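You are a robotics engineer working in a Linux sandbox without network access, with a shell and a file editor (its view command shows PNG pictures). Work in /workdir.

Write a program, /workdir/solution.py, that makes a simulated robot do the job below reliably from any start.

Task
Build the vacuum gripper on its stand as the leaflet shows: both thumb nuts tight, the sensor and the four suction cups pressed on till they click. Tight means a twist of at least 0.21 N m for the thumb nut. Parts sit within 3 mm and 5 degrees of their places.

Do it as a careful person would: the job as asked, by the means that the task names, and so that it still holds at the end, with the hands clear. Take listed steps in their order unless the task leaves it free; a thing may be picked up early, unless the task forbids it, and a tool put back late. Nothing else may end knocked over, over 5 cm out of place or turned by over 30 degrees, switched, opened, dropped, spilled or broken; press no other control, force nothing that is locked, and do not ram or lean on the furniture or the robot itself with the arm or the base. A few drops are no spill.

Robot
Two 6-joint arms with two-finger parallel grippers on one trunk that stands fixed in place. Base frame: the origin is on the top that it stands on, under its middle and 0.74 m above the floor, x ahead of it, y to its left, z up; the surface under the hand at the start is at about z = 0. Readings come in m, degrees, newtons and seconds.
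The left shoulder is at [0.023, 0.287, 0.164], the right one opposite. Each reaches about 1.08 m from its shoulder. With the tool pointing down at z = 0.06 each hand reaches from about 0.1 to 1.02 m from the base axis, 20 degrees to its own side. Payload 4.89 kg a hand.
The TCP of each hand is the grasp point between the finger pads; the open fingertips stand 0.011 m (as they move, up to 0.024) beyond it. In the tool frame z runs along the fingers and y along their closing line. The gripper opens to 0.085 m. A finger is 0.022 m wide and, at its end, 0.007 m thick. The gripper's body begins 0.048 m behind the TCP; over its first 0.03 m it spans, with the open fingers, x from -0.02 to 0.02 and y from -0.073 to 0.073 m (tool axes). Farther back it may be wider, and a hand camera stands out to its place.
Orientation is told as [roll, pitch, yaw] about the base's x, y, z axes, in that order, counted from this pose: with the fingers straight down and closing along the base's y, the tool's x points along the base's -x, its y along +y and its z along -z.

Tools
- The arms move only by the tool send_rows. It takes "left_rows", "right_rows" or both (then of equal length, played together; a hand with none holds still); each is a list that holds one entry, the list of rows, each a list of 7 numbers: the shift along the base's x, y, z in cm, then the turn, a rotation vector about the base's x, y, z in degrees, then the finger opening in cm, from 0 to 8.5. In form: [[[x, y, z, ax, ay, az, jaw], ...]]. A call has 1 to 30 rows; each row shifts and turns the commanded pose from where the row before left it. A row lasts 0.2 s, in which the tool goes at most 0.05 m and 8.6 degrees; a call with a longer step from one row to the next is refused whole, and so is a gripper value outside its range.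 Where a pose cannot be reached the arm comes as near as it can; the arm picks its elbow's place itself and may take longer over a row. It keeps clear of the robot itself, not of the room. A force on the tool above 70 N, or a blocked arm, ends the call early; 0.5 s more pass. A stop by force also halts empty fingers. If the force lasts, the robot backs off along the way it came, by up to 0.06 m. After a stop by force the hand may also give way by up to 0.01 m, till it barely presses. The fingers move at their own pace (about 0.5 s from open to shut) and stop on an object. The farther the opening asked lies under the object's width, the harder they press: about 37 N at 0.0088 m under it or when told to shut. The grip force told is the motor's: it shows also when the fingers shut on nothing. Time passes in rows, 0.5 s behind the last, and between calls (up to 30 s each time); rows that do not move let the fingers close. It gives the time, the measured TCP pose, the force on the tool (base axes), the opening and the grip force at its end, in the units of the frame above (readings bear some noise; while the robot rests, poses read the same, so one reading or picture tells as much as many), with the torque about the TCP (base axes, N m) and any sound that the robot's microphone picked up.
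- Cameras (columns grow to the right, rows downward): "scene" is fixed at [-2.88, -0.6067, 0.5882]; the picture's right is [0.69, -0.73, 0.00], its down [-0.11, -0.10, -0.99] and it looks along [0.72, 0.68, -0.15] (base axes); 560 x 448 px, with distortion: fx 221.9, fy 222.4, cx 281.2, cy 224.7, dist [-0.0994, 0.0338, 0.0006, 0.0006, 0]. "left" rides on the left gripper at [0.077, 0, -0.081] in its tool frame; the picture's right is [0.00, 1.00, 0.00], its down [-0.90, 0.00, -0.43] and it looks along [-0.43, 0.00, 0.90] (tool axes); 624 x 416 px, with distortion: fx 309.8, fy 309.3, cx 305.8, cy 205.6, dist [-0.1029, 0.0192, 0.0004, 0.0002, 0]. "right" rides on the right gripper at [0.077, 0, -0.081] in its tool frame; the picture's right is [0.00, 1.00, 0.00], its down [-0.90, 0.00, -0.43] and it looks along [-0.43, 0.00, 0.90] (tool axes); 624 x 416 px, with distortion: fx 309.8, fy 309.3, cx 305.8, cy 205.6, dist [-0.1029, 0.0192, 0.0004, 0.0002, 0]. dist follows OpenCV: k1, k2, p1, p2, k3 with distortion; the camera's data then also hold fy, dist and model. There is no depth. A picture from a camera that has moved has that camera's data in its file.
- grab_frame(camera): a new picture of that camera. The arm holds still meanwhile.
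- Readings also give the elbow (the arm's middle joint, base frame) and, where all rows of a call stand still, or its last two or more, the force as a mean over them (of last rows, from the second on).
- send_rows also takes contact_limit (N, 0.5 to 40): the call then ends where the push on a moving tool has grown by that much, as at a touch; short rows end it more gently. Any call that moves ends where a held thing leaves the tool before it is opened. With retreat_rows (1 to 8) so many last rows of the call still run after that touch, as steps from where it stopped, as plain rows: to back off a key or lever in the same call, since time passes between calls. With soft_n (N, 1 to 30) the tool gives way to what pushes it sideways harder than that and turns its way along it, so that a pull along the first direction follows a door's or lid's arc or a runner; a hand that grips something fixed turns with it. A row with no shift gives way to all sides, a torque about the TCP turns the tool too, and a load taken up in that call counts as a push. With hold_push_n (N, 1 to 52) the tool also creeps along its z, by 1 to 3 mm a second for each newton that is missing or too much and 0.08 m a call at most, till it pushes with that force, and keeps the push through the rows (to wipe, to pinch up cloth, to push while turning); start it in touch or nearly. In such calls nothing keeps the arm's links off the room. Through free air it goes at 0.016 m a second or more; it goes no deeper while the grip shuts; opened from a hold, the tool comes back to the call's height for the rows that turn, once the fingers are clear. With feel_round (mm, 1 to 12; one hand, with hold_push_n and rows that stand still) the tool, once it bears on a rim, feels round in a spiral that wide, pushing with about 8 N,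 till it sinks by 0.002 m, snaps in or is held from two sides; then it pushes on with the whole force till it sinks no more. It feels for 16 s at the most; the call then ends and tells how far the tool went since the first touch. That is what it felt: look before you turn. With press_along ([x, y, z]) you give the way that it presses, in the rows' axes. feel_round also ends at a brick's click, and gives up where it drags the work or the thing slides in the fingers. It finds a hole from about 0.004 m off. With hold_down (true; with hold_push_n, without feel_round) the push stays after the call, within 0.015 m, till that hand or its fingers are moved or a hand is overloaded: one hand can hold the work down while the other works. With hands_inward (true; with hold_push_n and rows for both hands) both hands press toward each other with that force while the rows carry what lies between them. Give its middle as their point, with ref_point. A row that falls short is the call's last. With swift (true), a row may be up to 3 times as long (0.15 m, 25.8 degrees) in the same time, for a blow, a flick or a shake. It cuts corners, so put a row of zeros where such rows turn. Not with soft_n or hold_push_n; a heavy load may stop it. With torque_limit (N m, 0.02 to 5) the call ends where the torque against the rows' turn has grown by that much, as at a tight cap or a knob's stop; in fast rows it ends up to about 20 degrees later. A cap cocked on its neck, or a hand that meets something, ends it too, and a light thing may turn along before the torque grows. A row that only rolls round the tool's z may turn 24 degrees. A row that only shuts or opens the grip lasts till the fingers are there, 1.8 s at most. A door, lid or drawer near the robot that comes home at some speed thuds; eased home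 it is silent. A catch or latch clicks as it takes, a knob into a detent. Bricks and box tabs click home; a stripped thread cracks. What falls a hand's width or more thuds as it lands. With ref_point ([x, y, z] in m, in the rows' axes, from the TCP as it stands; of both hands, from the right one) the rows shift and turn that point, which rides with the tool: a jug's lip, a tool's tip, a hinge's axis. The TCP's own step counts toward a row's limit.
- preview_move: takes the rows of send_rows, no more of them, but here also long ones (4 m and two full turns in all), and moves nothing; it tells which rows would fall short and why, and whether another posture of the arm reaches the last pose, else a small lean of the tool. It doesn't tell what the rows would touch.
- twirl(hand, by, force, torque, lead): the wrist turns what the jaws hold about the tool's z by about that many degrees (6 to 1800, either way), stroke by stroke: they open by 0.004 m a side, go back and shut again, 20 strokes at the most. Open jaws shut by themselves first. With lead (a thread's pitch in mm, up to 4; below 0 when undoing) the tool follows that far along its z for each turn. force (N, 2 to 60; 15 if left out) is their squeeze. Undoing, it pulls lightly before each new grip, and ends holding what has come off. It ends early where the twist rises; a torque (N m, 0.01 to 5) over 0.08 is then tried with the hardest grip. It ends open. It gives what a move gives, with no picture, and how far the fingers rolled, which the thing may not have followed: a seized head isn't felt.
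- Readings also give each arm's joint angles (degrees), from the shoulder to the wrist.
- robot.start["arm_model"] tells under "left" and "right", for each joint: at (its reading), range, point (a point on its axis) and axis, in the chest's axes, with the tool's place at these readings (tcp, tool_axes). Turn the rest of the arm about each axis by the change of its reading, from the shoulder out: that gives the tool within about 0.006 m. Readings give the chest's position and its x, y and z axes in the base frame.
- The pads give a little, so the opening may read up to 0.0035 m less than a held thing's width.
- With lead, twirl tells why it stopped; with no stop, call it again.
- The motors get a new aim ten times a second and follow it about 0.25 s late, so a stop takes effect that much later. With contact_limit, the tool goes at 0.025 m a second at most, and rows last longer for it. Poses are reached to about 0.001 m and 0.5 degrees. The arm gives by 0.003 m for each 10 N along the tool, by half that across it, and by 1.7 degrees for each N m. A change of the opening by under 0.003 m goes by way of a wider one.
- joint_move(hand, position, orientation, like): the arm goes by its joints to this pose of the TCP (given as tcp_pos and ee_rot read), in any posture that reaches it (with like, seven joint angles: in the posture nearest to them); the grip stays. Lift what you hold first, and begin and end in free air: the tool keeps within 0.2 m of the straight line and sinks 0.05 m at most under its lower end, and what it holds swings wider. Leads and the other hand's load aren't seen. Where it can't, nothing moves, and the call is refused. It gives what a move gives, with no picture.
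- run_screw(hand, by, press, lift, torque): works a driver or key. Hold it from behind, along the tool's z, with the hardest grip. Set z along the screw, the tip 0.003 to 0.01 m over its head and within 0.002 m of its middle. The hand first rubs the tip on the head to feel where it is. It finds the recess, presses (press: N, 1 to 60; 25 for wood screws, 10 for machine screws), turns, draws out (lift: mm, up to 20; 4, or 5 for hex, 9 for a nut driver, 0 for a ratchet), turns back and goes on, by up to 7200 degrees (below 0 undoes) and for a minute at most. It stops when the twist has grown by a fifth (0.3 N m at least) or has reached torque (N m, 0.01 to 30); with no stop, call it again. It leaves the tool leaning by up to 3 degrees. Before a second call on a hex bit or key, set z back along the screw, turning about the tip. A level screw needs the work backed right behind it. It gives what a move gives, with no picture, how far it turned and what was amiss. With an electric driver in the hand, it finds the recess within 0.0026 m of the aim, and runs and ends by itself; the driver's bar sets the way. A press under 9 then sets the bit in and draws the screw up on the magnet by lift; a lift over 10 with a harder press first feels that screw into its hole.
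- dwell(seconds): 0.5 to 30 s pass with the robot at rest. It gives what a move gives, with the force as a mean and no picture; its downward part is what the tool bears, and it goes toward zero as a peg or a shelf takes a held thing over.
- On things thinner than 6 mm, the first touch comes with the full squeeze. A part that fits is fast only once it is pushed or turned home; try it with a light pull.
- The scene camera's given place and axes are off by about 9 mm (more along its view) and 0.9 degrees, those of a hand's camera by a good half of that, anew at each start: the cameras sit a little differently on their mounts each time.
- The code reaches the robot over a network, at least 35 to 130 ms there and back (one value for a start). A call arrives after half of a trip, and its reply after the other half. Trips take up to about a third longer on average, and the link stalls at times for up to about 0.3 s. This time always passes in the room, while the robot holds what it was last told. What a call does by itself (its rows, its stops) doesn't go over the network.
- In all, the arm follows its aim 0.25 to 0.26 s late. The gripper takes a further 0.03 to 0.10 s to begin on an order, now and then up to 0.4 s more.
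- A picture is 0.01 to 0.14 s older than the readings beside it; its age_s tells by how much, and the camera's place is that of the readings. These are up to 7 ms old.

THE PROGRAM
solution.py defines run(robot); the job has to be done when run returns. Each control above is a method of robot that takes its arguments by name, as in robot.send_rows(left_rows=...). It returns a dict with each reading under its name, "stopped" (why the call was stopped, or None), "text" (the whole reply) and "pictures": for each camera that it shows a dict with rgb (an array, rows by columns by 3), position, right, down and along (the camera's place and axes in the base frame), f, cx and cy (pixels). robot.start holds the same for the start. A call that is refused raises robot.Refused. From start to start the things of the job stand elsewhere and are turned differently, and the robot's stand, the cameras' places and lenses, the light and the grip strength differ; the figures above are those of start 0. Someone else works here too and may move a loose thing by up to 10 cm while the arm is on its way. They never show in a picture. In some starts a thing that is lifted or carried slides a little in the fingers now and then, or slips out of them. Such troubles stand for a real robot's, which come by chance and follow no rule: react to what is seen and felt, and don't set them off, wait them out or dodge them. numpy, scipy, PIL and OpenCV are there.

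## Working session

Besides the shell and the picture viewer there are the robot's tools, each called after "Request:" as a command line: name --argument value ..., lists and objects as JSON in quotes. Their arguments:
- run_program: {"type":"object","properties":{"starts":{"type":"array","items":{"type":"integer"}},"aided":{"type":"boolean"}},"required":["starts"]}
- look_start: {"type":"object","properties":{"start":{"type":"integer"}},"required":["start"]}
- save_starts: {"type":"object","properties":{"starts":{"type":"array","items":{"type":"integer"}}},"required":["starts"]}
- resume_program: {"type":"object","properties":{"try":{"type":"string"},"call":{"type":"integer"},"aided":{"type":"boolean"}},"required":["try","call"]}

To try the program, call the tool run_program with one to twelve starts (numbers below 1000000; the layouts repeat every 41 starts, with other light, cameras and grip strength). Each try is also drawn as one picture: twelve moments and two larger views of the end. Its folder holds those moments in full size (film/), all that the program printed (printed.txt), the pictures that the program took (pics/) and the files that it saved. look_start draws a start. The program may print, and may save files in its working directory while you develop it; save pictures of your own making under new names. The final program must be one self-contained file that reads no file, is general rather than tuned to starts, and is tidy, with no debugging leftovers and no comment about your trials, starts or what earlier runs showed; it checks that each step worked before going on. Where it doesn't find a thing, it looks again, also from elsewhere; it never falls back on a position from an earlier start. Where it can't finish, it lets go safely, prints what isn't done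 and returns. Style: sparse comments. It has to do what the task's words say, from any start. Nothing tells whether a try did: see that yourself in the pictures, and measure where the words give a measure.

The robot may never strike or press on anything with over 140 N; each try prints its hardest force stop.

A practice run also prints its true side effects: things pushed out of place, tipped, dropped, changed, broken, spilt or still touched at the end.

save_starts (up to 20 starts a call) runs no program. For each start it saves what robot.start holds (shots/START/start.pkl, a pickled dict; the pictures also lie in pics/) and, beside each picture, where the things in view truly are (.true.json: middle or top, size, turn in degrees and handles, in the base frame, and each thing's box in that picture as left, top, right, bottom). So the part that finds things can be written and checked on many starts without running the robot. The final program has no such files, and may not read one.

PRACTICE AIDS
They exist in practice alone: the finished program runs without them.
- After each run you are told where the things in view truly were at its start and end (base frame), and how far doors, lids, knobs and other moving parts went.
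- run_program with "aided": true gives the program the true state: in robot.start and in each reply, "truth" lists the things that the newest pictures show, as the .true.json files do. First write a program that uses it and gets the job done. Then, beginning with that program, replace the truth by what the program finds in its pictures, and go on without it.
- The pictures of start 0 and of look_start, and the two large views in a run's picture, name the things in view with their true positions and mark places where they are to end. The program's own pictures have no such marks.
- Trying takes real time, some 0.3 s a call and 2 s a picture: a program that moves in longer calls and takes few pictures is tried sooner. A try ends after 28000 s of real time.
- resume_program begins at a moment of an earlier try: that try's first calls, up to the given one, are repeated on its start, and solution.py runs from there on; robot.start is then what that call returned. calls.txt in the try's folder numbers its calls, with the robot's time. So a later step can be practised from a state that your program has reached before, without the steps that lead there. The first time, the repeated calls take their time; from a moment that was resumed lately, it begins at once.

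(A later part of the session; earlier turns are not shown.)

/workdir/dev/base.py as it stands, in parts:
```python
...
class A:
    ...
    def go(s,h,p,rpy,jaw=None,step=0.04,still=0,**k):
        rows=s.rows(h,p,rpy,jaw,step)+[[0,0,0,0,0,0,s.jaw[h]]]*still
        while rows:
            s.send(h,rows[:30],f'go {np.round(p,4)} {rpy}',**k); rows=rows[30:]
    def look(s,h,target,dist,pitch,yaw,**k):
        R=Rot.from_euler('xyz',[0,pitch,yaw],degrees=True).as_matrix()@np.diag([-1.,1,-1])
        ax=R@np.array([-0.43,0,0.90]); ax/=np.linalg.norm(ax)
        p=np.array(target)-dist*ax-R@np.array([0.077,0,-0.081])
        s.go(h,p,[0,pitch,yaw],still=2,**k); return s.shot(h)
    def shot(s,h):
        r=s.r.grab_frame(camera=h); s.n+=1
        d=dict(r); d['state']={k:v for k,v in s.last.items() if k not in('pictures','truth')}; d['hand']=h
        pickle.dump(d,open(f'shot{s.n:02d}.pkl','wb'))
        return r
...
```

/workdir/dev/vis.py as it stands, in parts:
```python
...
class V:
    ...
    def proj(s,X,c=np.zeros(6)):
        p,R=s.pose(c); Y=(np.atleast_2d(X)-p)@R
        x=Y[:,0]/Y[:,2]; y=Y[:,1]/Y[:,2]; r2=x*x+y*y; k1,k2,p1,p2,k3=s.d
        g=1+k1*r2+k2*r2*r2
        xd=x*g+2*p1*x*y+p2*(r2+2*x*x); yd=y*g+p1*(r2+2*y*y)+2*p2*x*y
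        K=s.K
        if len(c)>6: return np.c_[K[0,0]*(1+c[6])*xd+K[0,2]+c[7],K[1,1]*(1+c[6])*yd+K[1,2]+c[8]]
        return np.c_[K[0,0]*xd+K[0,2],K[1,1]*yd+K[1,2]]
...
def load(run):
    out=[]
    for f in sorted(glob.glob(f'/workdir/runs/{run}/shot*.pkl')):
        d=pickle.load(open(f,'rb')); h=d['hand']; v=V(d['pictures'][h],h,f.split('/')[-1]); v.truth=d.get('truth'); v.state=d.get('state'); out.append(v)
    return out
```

```bash
cd /workdir; cat dev/base.py - > solution.py <<'E'
import builtins
_log=open('log.txt','w')
def print(*a,**k): builtins.print(*a,**k,file=_log,flush=True)
def run(robot):
    a=A(robot)
    a.go('left',[0.541,0.149,0.4],[0,0,0]); a.go('left',[0.32,0.15,0.4],[0,0,0]); a.go('left',[0.32,0.15,0.18],[0,0,0],jaw=5,still=2)
    a.go('right',[0.35,-0.2,0.3],[0,0,0])
    a.look('right',[0.32,0.15,0.27],0.38,-64.5,90)
    a.go('left',[0.32,0.15,0.18],[0,0,90],still=2); a.shot('right')
    a.go('left',[0.32,0.15,0.18],[0,0,90],jaw=8.5,still=2); a.shot('right')
    a.go('left',[0.3,0.6,0.3],[0,0,0],still=2)
    a.go('right',[0.35,-0.15,0.3],[0,-50,90])
    a.look('right',[0.59,0.0,0.15],0.35,-55,90)
    a.go('right',[0.35,-0.2,0.3],[0,-30,90])
    a.look('right',[0.0,0.0,0.15],0.4,-55,150)
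    a.go('right',[0.3,-0.1,0.3],[0,-60,150],still=2); a.shot('right')
    a.go('right',[0.3,-0.1,0.3],[0,-90,150],still=2); a.shot('right')
E
```

```text
(no output)
```

Request:
run_program --starts '[0]' --aided true

```text
start 0: the program ran to its end; ended at 31 s after 21 calls; force stops 0; side effects: none; picture: runs/012_start0/film.png
truly, at the start (base frame, m): gripper frame middle [0.353, 0.29, 0.017], turned 106.0 degrees; carton sensor middle [0.447, -0.182, 0.019], turned 107.0 degrees; suction cup middle [0.442, -0.288, 0.021], turned -164.0 degrees; suction cup middle [0.417, 0.077, 0.021], turned -119.0 degrees; leaflet middle [0.59, 0.177, 0.133], turned -90.0 degrees; parts bin middle [0.625, -0.31, 0.038], turned -92.0 degrees; parts bin middle [0.625, -0.45, 0.038], turned -87.0 degrees
truly, at the end (base frame, m): gripper frame middle [0.353, 0.29, 0.017], turned 106.0 degrees; carton sensor middle [0.447, -0.182, 0.019], turned 107.0 degrees; suction cup middle [0.417, 0.077, 0.021], turned -119.0 degrees
```

```bash
cd /workdir; ls; ls dev runs; ls runs/012_start0 runs/012_start0/pics; cat runs/012_start0/log.txt | head -30; cat dev/base.py; cat dev/vis.py
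```

```text
dev
pics
runs
shots
solution.py
start0
dev:
ba1.py
base.py
cal0.pkl
edge.py
m1.py
m2.py
m3.py
m4.py
mont.py
vis.py

runs:
002_start1
003_start0
004_start0
005_start0
006_start0
007_start0
008_start0
009_start0
010_start1
010_start10
010_start11
010_start12
010_start2
010_start3
010_start4
010_start5
010_start6
010_start7
010_start8
010_start9
011_start0
012_start0
runs/012_start0:
calls.txt
film
film.png
log.txt
pics
printed.txt
shot01.pkl
shot02.pkl
shot03.pkl
shot04.pkl
shot05.pkl
shot06.pkl
shot07.pkl
solution.py

runs/012_start0/pics:
000_left.json
000_left.png
000_right.json
000_right.png
000_scene.json
000_scene.png
008_right.json
008_right.png
010_right.json
010_right.png
012_right.json
012_right.png
018_right.json
018_right.png
021_right.json
021_right.png
024_right.json
024_right.png
026_right.json
026_right.png
go [0.541 0.149 0.4  ] [0, 0, 0] left t 1.4 None [0.5416, 0.1495, 0.3988] [0.0, -0.1, 0.0] F [0.3, 0.3, -0.8] M [0.0, 0.01, -0.01] w 0.0852 0.2 {}
go [0.32 0.15 0.4 ] [0, 0, 0] left t 3.3 None [0.3186, 0.1482, 0.3996] [0.0, -0.1, 0.0] F [0.9, -1.1, 0.1] M [0.0, 0.0, 0.04] w 0.0852 0.0 {}
go [0.32 0.15 0.18] [0, 0, 0] left t 5.5 None [0.3208, 0.1517, 0.1804] [0.1, 0.1, 0.0] F [-0.7, -0.2, 0.0] M [-0.02, 0.02, 0.0] w 0.0504 0.0 {}
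go [ 0.35 -0.2   0.3 ] [0, 0, 0] right t 7.5 None [0.3496, -0.1991, 0.3006] [0.0, -0.3, 0.0] F [-0.4, 0.3, 0.0] M [0.03, -0.02, -0.01] w 0.0854 0.1 {}
go [ 0.32   -0.1237  0.3044] [0, -64.5, 90] right t 11.3 None [0.3203, -0.1244, 0.3048] [-0.2, -64.2, 90.2] F [-0.5, -0.3, 0.5] M [0.0, 0.02, 0.0] w 0.0854 0.1 {}
go [0.32 0.15 0.18] [0, 0, 90] left t 14.7 None [0.3188, 0.1498, 0.1817] [-0.2, 0.2, 90.1] F [0.1, 0.4, 0.2] M [-0.02, 0.01, -0.01] w 0.0504 0.1 {}
go [0.32 0.15 0.18] [0, 0, 90] left t 16.3 None [0.3204, 0.1499, 0.1796] [0.1, -0.1, 90.0] F [-0.6, 0.2, -0.4] M [0.02, 0.02, 0.04] w 0.0851 0.0 {}
go [0.3 0.6 0.3] [0, 0, 0] left t 19.7 None [0.2989, 0.5999, 0.301] [-0.2, 0.0, 0.0] F [-0.3, 0.2, 0.8] M [0.02, -0.01, 0.02] w 0.0851 0.0 {}
go [ 0.35 -0.15  0.3 ] [0, -50, 90] right t 20.7 None [0.3495, -0.15, 0.3004] [0.0, -50.3, 90.3] F [-0.1, -0.4, -0.1] M [-0.01, 0.0, 0.02] w 0.0854 0.1 {}
go [ 0.59   -0.2347  0.2242] [0, -55, 90] right t 23.1 None [0.5905, -0.235, 0.2225] [0.7, -54.8, 89.2] F [0.3, 0.1, 0.7] M [-0.02, 0.03, -0.02] w 0.0854 0.1 {}
go [ 0.35 -0.2   0.3 ] [0, -30, 90] right t 25.3 None [0.3498, -0.2006, 0.3014] [-0.7, -29.9, 90.5] F [0.0, 0.2, -0.2] M [0.01, 0.01, 0.0] w 0.0854 0.1 {}
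go [ 0.246  -0.142   0.2324] [0, -55, 150] right t 28.1 None [0.2471, -0.1409, 0.2322] [0.6, -55.2, 149.7] F [-0.5, -1.0, 0.4] M [0.0, -0.03, 0.01] w 0.0854 0.0 {}
go [ 0.3 -0.1  0.3] [0, -60, 150] right t 29.7 None [0.3002, -0.0997, 0.3011] [0.2, -60.1, 149.6] F [0.0, -1.0, 0.6] M [0.06, 0.03, 0.01] w 0.0854 0.0 {}
go [ 0.3 -0.1  0.3] [0, -90, 150] right t 31.2 None [0.2993, -0.1, 0.2987] [10.4, -85.3, 139.5] F [-0.5, -0.1, -0.9] M [0.06, 0.04, -0.01] w 0.0854 0.0 {}
import numpy as np, pickle, time
from scipy.spatial.transform import Rotation as Rot
np.set_printoptions(precision=4,suppress=True,linewidth=200)
class A:
    def __init__(s,robot):
        s.r=robot; s.last=robot.start; s.n=0; s.shots=[]
        s.jaw={h:8.5 for h in('left','right')}
    def pose(s,h):
        return np.array(s.last[h+'_tcp_pos']), Rot.from_euler('xyz',s.last[h+'_ee_rot'],degrees=True)
    def rows(s,h,p,rpy,jaw=None,step=0.04):
        if jaw is not None: s.jaw[h]=jaw
        p0,r0=s.pose(h); r1=Rot.from_euler('xyz',rpy,degrees=True)
        d=np.array(p)-p0; rv=(r1*r0.inv()).as_rotvec(degrees=True)
        n=int(max(np.linalg.norm(d)/step,np.linalg.norm(rv)/8,1))+1
        return [[float(v) for v in [*(d/n*100),*(rv/n),s.jaw[h]]]]*n
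    def send(s,h,rows,tag='',**k):
        s.last=s.r.send_rows(**{h+'_rows':[rows]},**k); s.rep(h,tag)
    def rep(s,h,tag=''):
        L=s.last
        print(tag,h,'t',L['time_s'],L['stopped'],L[h+'_tcp_pos'],L[h+'_ee_rot'],'F',L[h+'_wrist_force'],'M',L[h+'_moment'],'w',L[h+'_gripper_width'],L[h+'_finger_force'],{k:v for k,v in L.items() if not k.startswith(('left','right','chest')) and k not in('text','pictures','truth','stopped','time_s')})
    def go(s,h,p,rpy,jaw=None,step=0.04,still=0,**k):
        rows=s.rows(h,p,rpy,jaw,step)+[[0,0,0,0,0,0,s.jaw[h]]]*still
        while rows:
            s.send(h,rows[:30],f'go {np.round(p,4)} {rpy}',**k); rows=rows[30:]
    def look(s,h,target,dist,pitch,yaw,**k):
        R=Rot.from_euler('xyz',[0,pitch,yaw],degrees=True).as_matrix()@np.diag([-1.,1,-1])
        ax=R@np.array([-0.43,0,0.90]); ax/=np.linalg.norm(ax)
        p=np.array(target)-dist*ax-R@np.array([0.077,0,-0.081])
        s.go(h,p,[0,pitch,yaw],still=2,**k); return s.shot(h)
    def shot(s,h):
        r=s.r.grab_frame(camera=h); s.n+=1
        d=dict(r); d['state']={k:v for k,v in s.last.items() if k not in('pictures','truth')}; d['hand']=h
        pickle.dump(d,open(f'shot{s.n:02d}.pkl','wb'))
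        return r
def fine(a,h,p,rpy,n=3,tol=0.0005):
    a.go(h,p,rpy,still=2)
    for i in range(n):
        if np.linalg.norm((a.pose(h)[0]-p)[:2])<tol: break
        a.go(h,p,rpy,still=2)
def jaw(a,h,j):
    a.jaw[h]=j; a.send(h,[[0,0,0,0,0,0,j]],'jaw')
def last(a): print('   >>',[l for l in a.last['text'].split('\n') if not l.startswith(('left_','right_','chest','time'))])
def tr(r,*names): print('   T',[(t['name'],t['centre'],t['yaw'],t['tilt']) for t in r['truth'] if t['name'] in names])
import numpy as np, cv2, pickle, glob
from scipy.spatial.transform import Rotation as Rot
from scipy.optimize import least_squares
np.set_printoptions(precision=4,suppress=True,linewidth=200)
class V:
    def __init__(s,pic,hand,name=''):
        s.rgb=pic['rgb']; s.hand=hand; s.name=name
        R=np.array([pic['right'],pic['down'],pic['along']]).T
        u,_,vt=np.linalg.svd(R); s.R0=u@vt; s.p0=np.array(pic['position'])
        s.K=np.array([[pic['f'],0,pic['cx']],[0,pic['fy'],pic['cy']],[0,0,1]]); s.d=np.array(pic['dist'])
    def pose(s,c):
        return s.p0+s.R0@c[:3], s.R0@Rot.from_rotvec(c[3:6]).as_matrix()
    def proj(s,X,c=np.zeros(6)):
        p,R=s.pose(c); Y=(np.atleast_2d(X)-p)@R
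        x=Y[:,0]/Y[:,2]; y=Y[:,1]/Y[:,2]; r2=x*x+y*y; k1,k2,p1,p2,k3=s.d
        g=1+k1*r2+k2*r2*r2
        xd=x*g+2*p1*x*y+p2*(r2+2*x*x); yd=y*g+p1*(r2+2*y*y)+2*p2*x*y
        K=s.K
        if len(c)>6: return np.c_[K[0,0]*(1+c[6])*xd+K[0,2]+c[7],K[1,1]*(1+c[6])*yd+K[1,2]+c[8]]
        return np.c_[K[0,0]*xd+K[0,2],K[1,1]*yd+K[1,2]]
    def plane(s,uv,z,c=np.zeros(6)):
        p,R=s.pose(c)
        n=cv2.undistortPointsIter(np.array(uv,float).reshape(-1,1,2),s.K,s.d,None,None,(3,30,1e-9)).reshape(-1,2)
        d=np.c_[n,np.ones(len(n))]@R.T
        return p+d*((z-p[2])/d[:,2])[:,None]
def load(run):
    out=[]
    for f in sorted(glob.glob(f'/workdir/runs/{run}/shot*.pkl')):
        d=pickle.load(open(f,'rb')); h=d['hand']; v=V(d['pictures'][h],h,f.split('/')[-1]); v.truth=d.get('truth'); v.state=d.get('state'); out.append(v)
    return out
```

```bash
cd /workdir; cat dev/edge.py; cat dev/mont.py; cat solution.py | tail -50
```

```text
from vis import *
from scipy.ndimage import map_coordinates
def circ(c,r,n=60,a0=0,a1=2*np.pi):
    a=np.linspace(a0,a1,n,endpoint=False); d=np.c_[np.cos(a),np.sin(a),0*a]
    return np.array(c)+r*d, np.c_[-np.sin(a),np.cos(a),0*a]
def seg(a,b,n=12):
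    a,b=np.array(a,float),np.array(b,float); t=np.linspace(.1,.9,n)[:,None]
    return a+(b-a)*t, np.tile((b-a)/np.linalg.norm(b-a),(n,1))
def cat(l): return np.vstack([x[0] for x in l]),np.vstack([x[1] for x in l])
def search(v,cal,X,T,rng,chan=None,minc=6):
    uv=v.proj(X,cal); t=v.proj(X+T*1e-4,cal)-uv; t/=np.linalg.norm(t,axis=1)[:,None]; n=np.c_[t[:,1],-t[:,0]]
    s=np.arange(-rng-1,rng+1.01,0.25); im=v.rgb.astype(np.float32)
    if chan is not None: im=(im@np.array(chan,np.float32))[...,None]
    prof=0
    for k in(-1,0,1):
        q=uv[:,None]+s[None,:,None]*n[:,None]+k*t[:,None]
        prof=prof+np.stack([map_coordinates(im[...,c],[q[...,1],q[...,0]],order=1,mode='nearest') for c in range(im.shape[2])],-1)/3
    g=np.linalg.norm(prof[:,6:]-prof[:,:-6],axis=2); ss=s[3:-3]
    i=g[:,1:-1].argmax(1)+1; ar=np.arange(len(i)); a,b,c=g[ar,i-1],g[ar,i],g[ar,i+1]
    off=ss[i]+0.25*0.5*(a-c)/np.minimum(a-2*b+c,-1e-6)
    ok=(b>minc)&(b>=a)&(b>=c)&(uv[:,0]>3)&(uv[:,0]<620)&(uv[:,1]>3)&(uv[:,1]<412)
    fing=(uv[:,1]>255)&(abs(uv[:,0]-306)>95); ok&=~fing
    return uv+off[:,None]*n,n,ok
def fit(vs,cal,model,x0,rngs=(6,3,1.5,1.5),chan=None,fs=0.3):
    x=np.array(x0,float)
    for rng in rngs:
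        ms=[search(v,cal[v.hand],*model(x,v),rng,chan) for v in vs]
        def res(x): return np.concatenate([(((v.proj(model(x,v)[0],cal[v.hand])-m[0])*m[1]).sum(1))[m[2]] for v,m in zip(vs,ms)])
        r=least_squares(res,x,loss='cauchy',f_scale=max(fs,rng/5),x_scale=1e-3); x=r.x
    print('n',len(r.fun),'med',np.median(abs(r.fun)).round(3),x)
    return x
def overlay(v,cal,X,centre,half=40,sc=6):
    c=v.proj(centre,cal[v.hand])[0]
    M=np.array([[sc,0,-sc*(c[0]-half)],[0,sc,-sc*(c[1]-half)]]); im=cv2.warpAffine(v.rgb[...,::-1].copy(),M,(int(2*half*sc),)*2,flags=cv2.INTER_CUBIC)
    for q in v.proj(X,cal[v.hand]): cv2.circle(im,tuple(np.round(M@[*q,1]).astype(int).tolist()),1,(255,0,255),-1)
    return im[::-1,::-1]
def cyl(v,cal,c,r,z0,z1,n=6):
    p=v.pose(cal[v.hand])[0]; d=np.array(c[:2])-p[:2]; L=np.linalg.norm(d); d/=L; w=np.array([-d[1],d[0]])
    out=[]
    for s in(-1,1):
        q=np.array(c[:2])+r*(s*w*np.sqrt(max(1-(r/L)**2,0))-d*r/L); out.append(seg([*q,z0],[*q,z1],n))
    return cat(out)
import sys,cv2,numpy as np
# mont.py out cols scale rot files...
out,cols,sc,rot=sys.argv[1],int(sys.argv[2]),float(sys.argv[3]),int(sys.argv[4])
ims=[cv2.imread(f) for f in sys.argv[5:]]
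ims=[cv2.resize(i[::-1,::-1] if rot else i,None,fx=sc,fy=sc,interpolation=cv2.INTER_CUBIC if sc>1 else cv2.INTER_AREA) for i in ims]
h=max(i.shape[0] for i in ims);w=max(i.shape[1] for i in ims)
rows=(len(ims)+cols-1)//cols
M=np.zeros((rows*h,cols*w,3),np.uint8)
for k,i in enumerate(ims):
    i=i.copy(); cv2.putText(i,'/'.join(sys.argv[5+k].split('/')[-3:]).replace('/pics','')[-34:],(3,12),0,0.4,(0,255,255),1)
    M[k//cols*h:k//cols*h+i.shape[0],k%cols*w:k%cols*w+i.shape[1]]=i
cv2.imwrite(out,M)
        if jaw is not None: s.jaw[h]=jaw
        p0,r0=s.pose(h); r1=Rot.from_euler('xyz',rpy,degrees=True)
        d=np.array(p)-p0; rv=(r1*r0.inv()).as_rotvec(degrees=True)
        n=int(max(np.linalg.norm(d)/step,np.linalg.norm(rv)/8,1))+1
        return [[float(v) for v in [*(d/n*100),*(rv/n),s.jaw[h]]]]*n
    def send(s,h,rows,tag='',**k):
        s.last=s.r.send_rows(**{h+'_rows':[rows]},**k); s.rep(h,tag)
    def rep(s,h,tag=''):
        L=s.last
        print(tag,h,'t',L['time_s'],L['stopped'],L[h+'_tcp_pos'],L[h+'_ee_rot'],'F',L[h+'_wrist_force'],'M',L[h+'_moment'],'w',L[h+'_gripper_width'],L[h+'_finger_force'],{k:v for k,v in L.items() if not k.startswith(('left','right','chest')) and k not in('text','pictures','truth','stopped','time_s')})
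    def go(s,h,p,rpy,jaw=None,step=0.04,still=0,**k):
        rows=s.rows(h,p,rpy,jaw,step)+[[0,0,0,0,0,0,s.jaw[h]]]*still
        while rows:
            s.send(h,rows[:30],f'go {np.round(p,4)} {rpy}',**k); rows=rows[30:]
    def look(s,h,target,dist,pitch,yaw,**k):
        R=Rot.from_euler('xyz',[0,pitch,yaw],degrees=True).as_matrix()@np.diag([-1.,1,-1])
        ax=R@np.array([-0.43,0,0.90]); ax/=np.linalg.norm(ax)
        p=np.array(target)-dist*ax-R@np.array([0.077,0,-0.081])
        s.go(h,p,[0,pitch,yaw],still=2,**k); return s.shot(h)
    def shot(s,h):
        r=s.r.grab_frame(camera=h); s.n+=1
        d=dict(r); d['state']={k:v for k,v in s.last.items() if k not in('pictures','truth')}; d['hand']=h
        pickle.dump(d,open(f'shot{s.n:02d}.pkl','wb'))
        return r
def fine(a,h,p,rpy,n=3,tol=0.0005):
    a.go(h,p,rpy,still=2)
    for i in range(n):
        if np.linalg.norm((a.pose(h)[0]-p)[:2])<tol: break
        a.go(h,p,rpy,still=2)
def jaw(a,h,j):
    a.jaw[h]=j; a.send(h,[[0,0,0,0,0,0,j]],'jaw')
def last(a): print('   >>',[l for l in a.last['text'].split('\n') if not l.startswith(('left_','right_','chest','time'))])
def tr(r,*names): print('   T',[(t['name'],t['centre'],t['yaw'],t['tilt']) for t in r['truth'] if t['name'] in names])
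import builtins
_log=open('log.txt','w')
def print(*a,**k): builtins.print(*a,**k,file=_log,flush=True)
def run(robot):
    a=A(robot)
    a.go('left',[0.541,0.149,0.4],[0,0,0]); a.go('left',[0.32,0.15,0.4],[0,0,0]); a.go('left',[0.32,0.15,0.18],[0,0,0],jaw=5,still=2)
    a.go('right',[0.35,-0.2,0.3],[0,0,0])
    a.look('right',[0.32,0.15,0.27],0.38,-64.5,90)
    a.go('left',[0.32,0.15,0.18],[0,0,90],still=2); a.shot('right')
    a.go('left',[0.32,0.15,0.18],[0,0,90],jaw=8.5,still=2); a.shot('right')
    a.go('left',[0.3,0.6,0.3],[0,0,0],still=2)
    a.go('right',[0.35,-0.15,0.3],[0,-50,90])
    a.look('right',[0.59,0.0,0.15],0.35,-55,90)
    a.go('right',[0.35,-0.2,0.3],[0,-30,90])
    a.look('right',[0.0,0.0,0.15],0.4,-55,150)
    a.go('right',[0.3,-0.1,0.3],[0,-60,150],still=2); a.shot('right')
    a.go('right',[0.3,-0.1,0.3],[0,-90,150],still=2); a.shot('right')
```

```bash
cd /workdir; python3 dev/mont.py pics/m.png 3 1 1 runs/012_start0/pics/0{08,10,12,18,21,24}_right.png
```

```text
(no output)
```

View /workdir/pics/m.png

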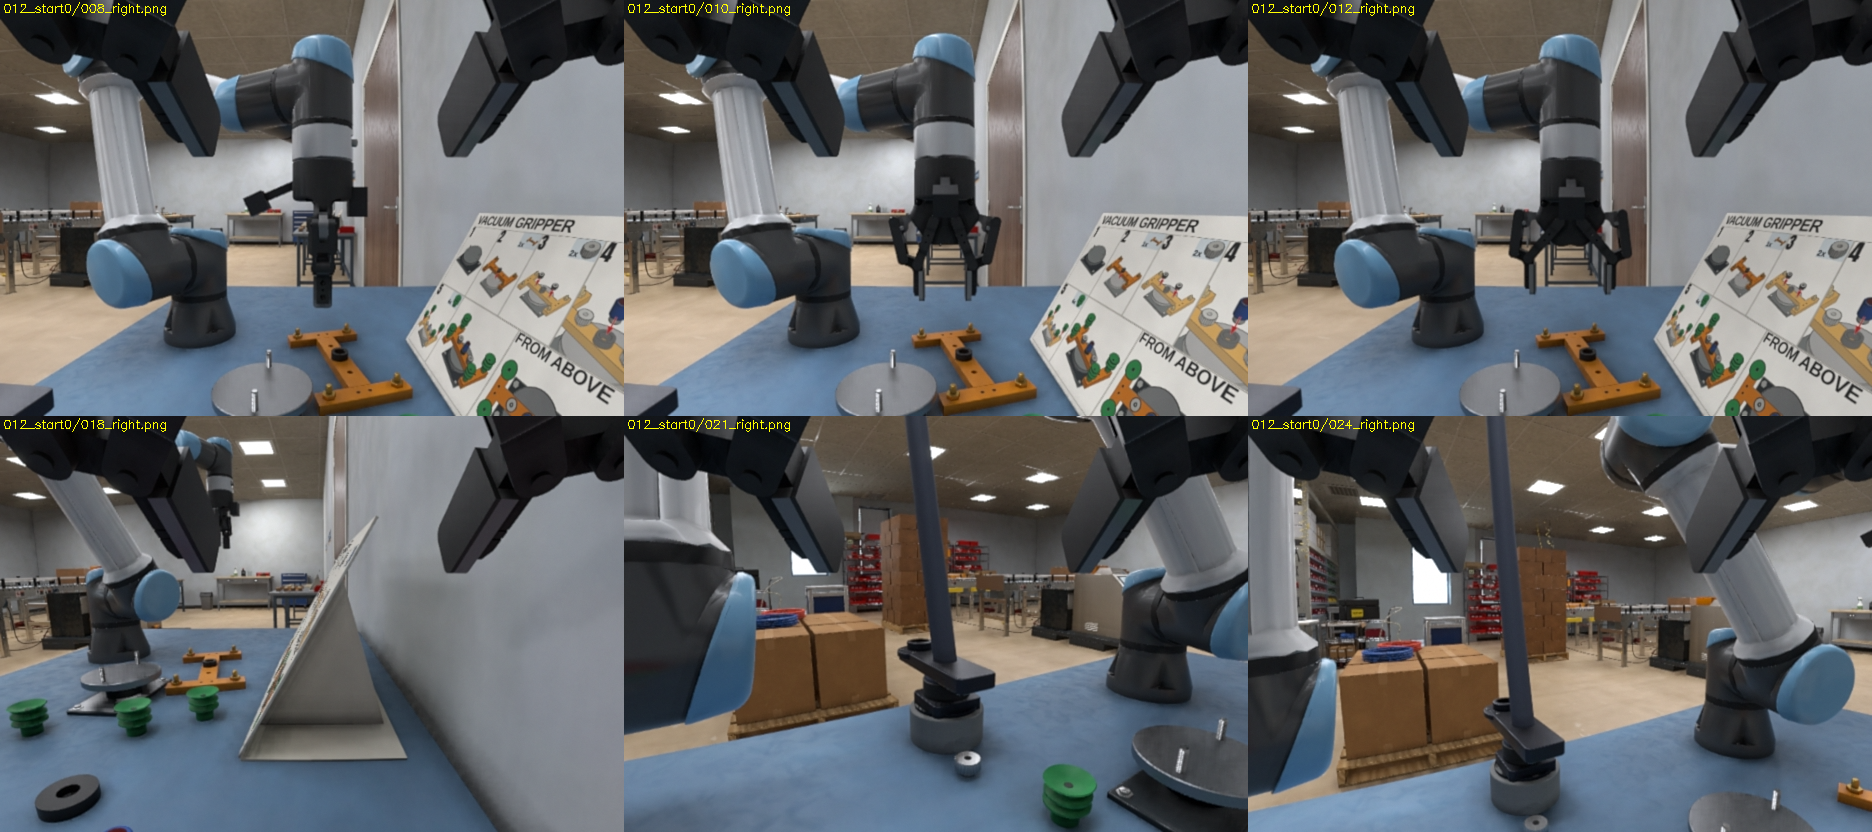

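```bash
cd /workdir; cat > dev/m5.py <<'E'
import sys; sys.path.insert(0,'dev')
from vis import *
cal=pickle.load(open('dev/cal0.pkl','rb'))
vs=load('012_start0')
def ortho(v,org,a,b,w,h,sc):
    A,B=np.meshgrid(np.arange(-w,w,1/sc),np.arange(h[1],h[0],-1/sc))
    X=np.array(org)+A[...,None]*np.array(a)+B[...,None]*np.array(b)
    uv=v.proj(X.reshape(-1,3),cal['right']).reshape(*A.shape,2).astype(np.float32)
    im=cv2.remap(v.rgb[...,::-1].copy(),uv[...,0],uv[...,1],cv2.INTER_CUBIC)
    im=(255*(im/255.)**0.6).astype(np.uint8)
    for t in np.arange(-0.3,0.5,0.02):
        x=int((t+w)*sc); y=int((h[1]-t)*sc)
        o=im.copy(); cv2.line(o,(x,0),(x,2000),(0,255,255),1); cv2.line(o,(0,y),(2000,y),(0,255,255),1); im=cv2.addWeighted(im,0.75,o,0.25,0)
        cv2.putText(im,f'{t*100:.0f}',(x,10),0,0.35,(0,0,255)); cv2.putText(im,f'{t*100:.0f}',(0,y),0,0.35,(0,0,255))
    return im
ims=[ortho(vs[i],vs[i].state['left_tcp_pos'],[1,0,0],[0,0,1],0.14,(-0.04,0.32),2000) for i in range(3)]
cv2.imwrite('pics/m.png',np.hstack(ims))
ims=[ortho(vs[3],[0.59,-0.21,0],[1,0,0],[0,0,1],0.14,(-0.04,0.32),2000),ortho(vs[4],[0,0,0],[0.5,0.866,0],[0,0,1],0.14,(-0.04,0.32),2000),ortho(vs[5],[0,0,0],[0.3,0.95,0],[0,0,1],0.14,(-0.04,0.32),2000)]
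cv2.imwrite('pics/m2.png',np.hstack(ims))
print(vs[3].truth)
E
python3 dev/m5.py; python3 -c "
import pickle,json
d=pickle.load(open('shots/0/start.pkl','rb')); print(d['arm_model']); print(d['pictures']['left'].keys())
print([ (t['name'],t['centre'],t['size'],t['yaw']) for t in json.load(open('shots/0/pics/000_scene.true.json'))] if 0 else open('shots/0/pics/000_scene.true.json').read()[:1500])"
```

```text
[{'name': 'gripper frame', 'centre': [0.353, 0.29, 0.017], 'size': [0.24, 0.14, 0.034], 'yaw': 106.0, 'tilt': 0, 'foot_top_z': [0.0, 0.034]}, {'name': 'carton sensor', 'centre': [0.447, -0.182, 0.019], 'size': [0.025, 0.025, 0.038], 'yaw': 107.0, 'tilt': 0, 'foot_top_z': [0.0, 0.038]}, {'name': 'suction cup', 'centre': [0.339, 0.027, 0.021], 'size': [0.046, 0.046, 0.042], 'yaw': -96.0, 'tilt': 0, 'foot_top_z': [0.0, 0.042]}, {'name': 'suction cup', 'centre': [0.417, 0.077, 0.021], 'size': [0.046, 0.046, 0.042], 'yaw': -119.0, 'tilt': 0, 'foot_top_z': [0.0, 0.042]}, {'name': 'suction cup', 'centre': [0.19, 0.014, 0.021], 'size': [0.046, 0.046, 0.042], 'yaw': -29.0, 'tilt': 0, 'foot_top_z': [0.0, 0.042]}, {'name': 'parts bin', 'centre': [0.625, -0.31, 0.038], 'size': [0.112, 0.17, 0.075], 'yaw': -92.0, 'tilt': 0, 'foot_top_z': [0.0, 0.075]}, {'name': 'parts bin', 'centre': [0.625, -0.45, 0.038], 'size': [0.112, 0.17, 0.075], 'yaw': -87.0, 'tilt': 0, 'foot_top_z': [0.0, 0.075]}, {'name': 'sensor rest', 'centre': [0.35, -0.11, 0.007], 'size': [0.052, 0.052, 0.013], 'yaw': -90.0, 'tilt': 0, 'foot_top_z': [0.0, 0.013]}, {'name': 'leaflet', 'centre': [0.59, 0.177, 0.133], 'size': [0.42, 0.193, 0.265], 'yaw': -90.0, 'tilt': 0, 'foot_top_z': [0.0, 0.265]}]
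{'left': {'at': [15.35, 6.66, 0.0, 93.26, 99.95, 89.98, 15.37], 'range': [[-170.0, 170.0], [-95.0, 112.0], [0.0, 0.0], [2.0, 164.0], [-66.0, 273.0], [-170.0, 170.0], [-175.0, 175.0]], 'point': [[0.06, 0.42, 0.0], [0.0235, 0.2869, 0.0], [0.0235, 0.2869, 0.0], [0.1057, 0.4002, 0.4222], [0.4781, 0.2979, 0.3546], [0.4444, 0.1755, 0.3546], [0.5409, 0.149, 0.2547]], 'axis': [[0.0, 0.0, -1.0], [0.2648, 0.9643, 0.0], [0.0, 0.0, 0.0], [0.2648, 0.9643, 0.0], [-0.2648, -0.9643, 0.0], [0.9643, -0.2648, 0.0005], [-0.0004, 0.0004, 1.0]], 'slides': [False, False, False, False, False, False, False], 'tcp': [0.541, 0.1489, 0.1126], 'tool_axes': [[-1.0, -0.0002, -0.0004], [-0.0002, 1.0, -0.0004], [0.0004, -0.0004, -1.0]]}, 'right': {'at': [3.08, 9.73, 0.0, 91.25, 100.98, 90.0, 3.08], 'range': [[-170.0, 170.0], [-95.0, 112.0], [0.0, 0.0], [2.0, 164.0], [-66.0, 273.0], [-170.0, 170.0], [-175.0, 175.0]], 'point': [[0.06, -0.42, 0.0], [0.0526, -0.2822, 0.0], [0.0526, -0.2822, 0.0], [0.1313, -0.4091, 0.4189], [0.5156, -0.3884, 0.3442], [0.5088, -0.2616, 0.3442], [0.6086, -0.2562, 0.2442]], 'axis': [[0.0, 0.0, 1.0], [-0.0538, 0.9986, 0.0], [0.0, 0.0, 0.0], [-0.0538, 0.9986, 0.0], [0.0538, -0.9986, 0.0], [-0.9986, -0.0538, 0.0], [0.0, 0.0, -1.0]], 'slides': [False, False, False, False, False, False, False], 'tcp': [0.6086, -0.2562, 0.1022], 'tool_axes': [[-1.0, 0.0, 0.0], [0.0, 1.0, 0.0], [0.0, 0.0, -1.0]]}}
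dict_keys(['position', 'right', 'down', 'along', 'f', 'cx', 'cy', 'fy', 'dist', 'model', 'age_s', 'rgb'])
{"time_s": 0.0, "things": [{"name": "gripper frame", "centre": [0.353, 0.29, 0.017], "size": [0.24, 0.14, 0.034], "yaw": 106.0, "tilt": 0, "foot_top_z": [0.0, 0.034], "box": [386, 232, 400, 236]}, {"name": "carton sensor", "centre": [0.447, -0.182, 0.019], "size": [0.025, 0.025, 0.038], "yaw": 107.0, "tilt": 0, "foot_top_z": [0.0, 0.038]}, {"name": "suction cup", "centre": [0.442, -0.288, 0.021], "size": [0.046, 0.046, 0.042], "yaw": -164.0, "tilt": 0, "foot_top_z": [0.0, 0.042]}, {"name": "suction cup", "centre": [0.417, 0.077, 0.021], "size": [0.046, 0.046, 0.042], "yaw": -119.0, "tilt": 0, "foot_top_z": [0.0, 0.042]}, {"name": "leaflet", "centre": [0.59, 0.177, 0.133], "size": [0.42, 0.193, 0.265], "yaw": -90.0, "tilt": 0, "foot_top_z": [0.0, 0.265], "box": [392, 215, 427, 238]}, {"name": "parts bin", "centre": [0.625, -0.31, 0.038], "size": [0.112, 0.17, 0.075], "yaw": -92.0, "tilt": 0, "foot_top_z": [0.0, 0.075]}, {"name": "parts bin", "centre": [0.625, -0.45, 0.038], "size": [0.112, 0.17, 0.075], "yaw": -87.0, "tilt": 0, "foot_top_z": [0.0, 0.075], "box": [461, 234, 467, 242]}]}
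```

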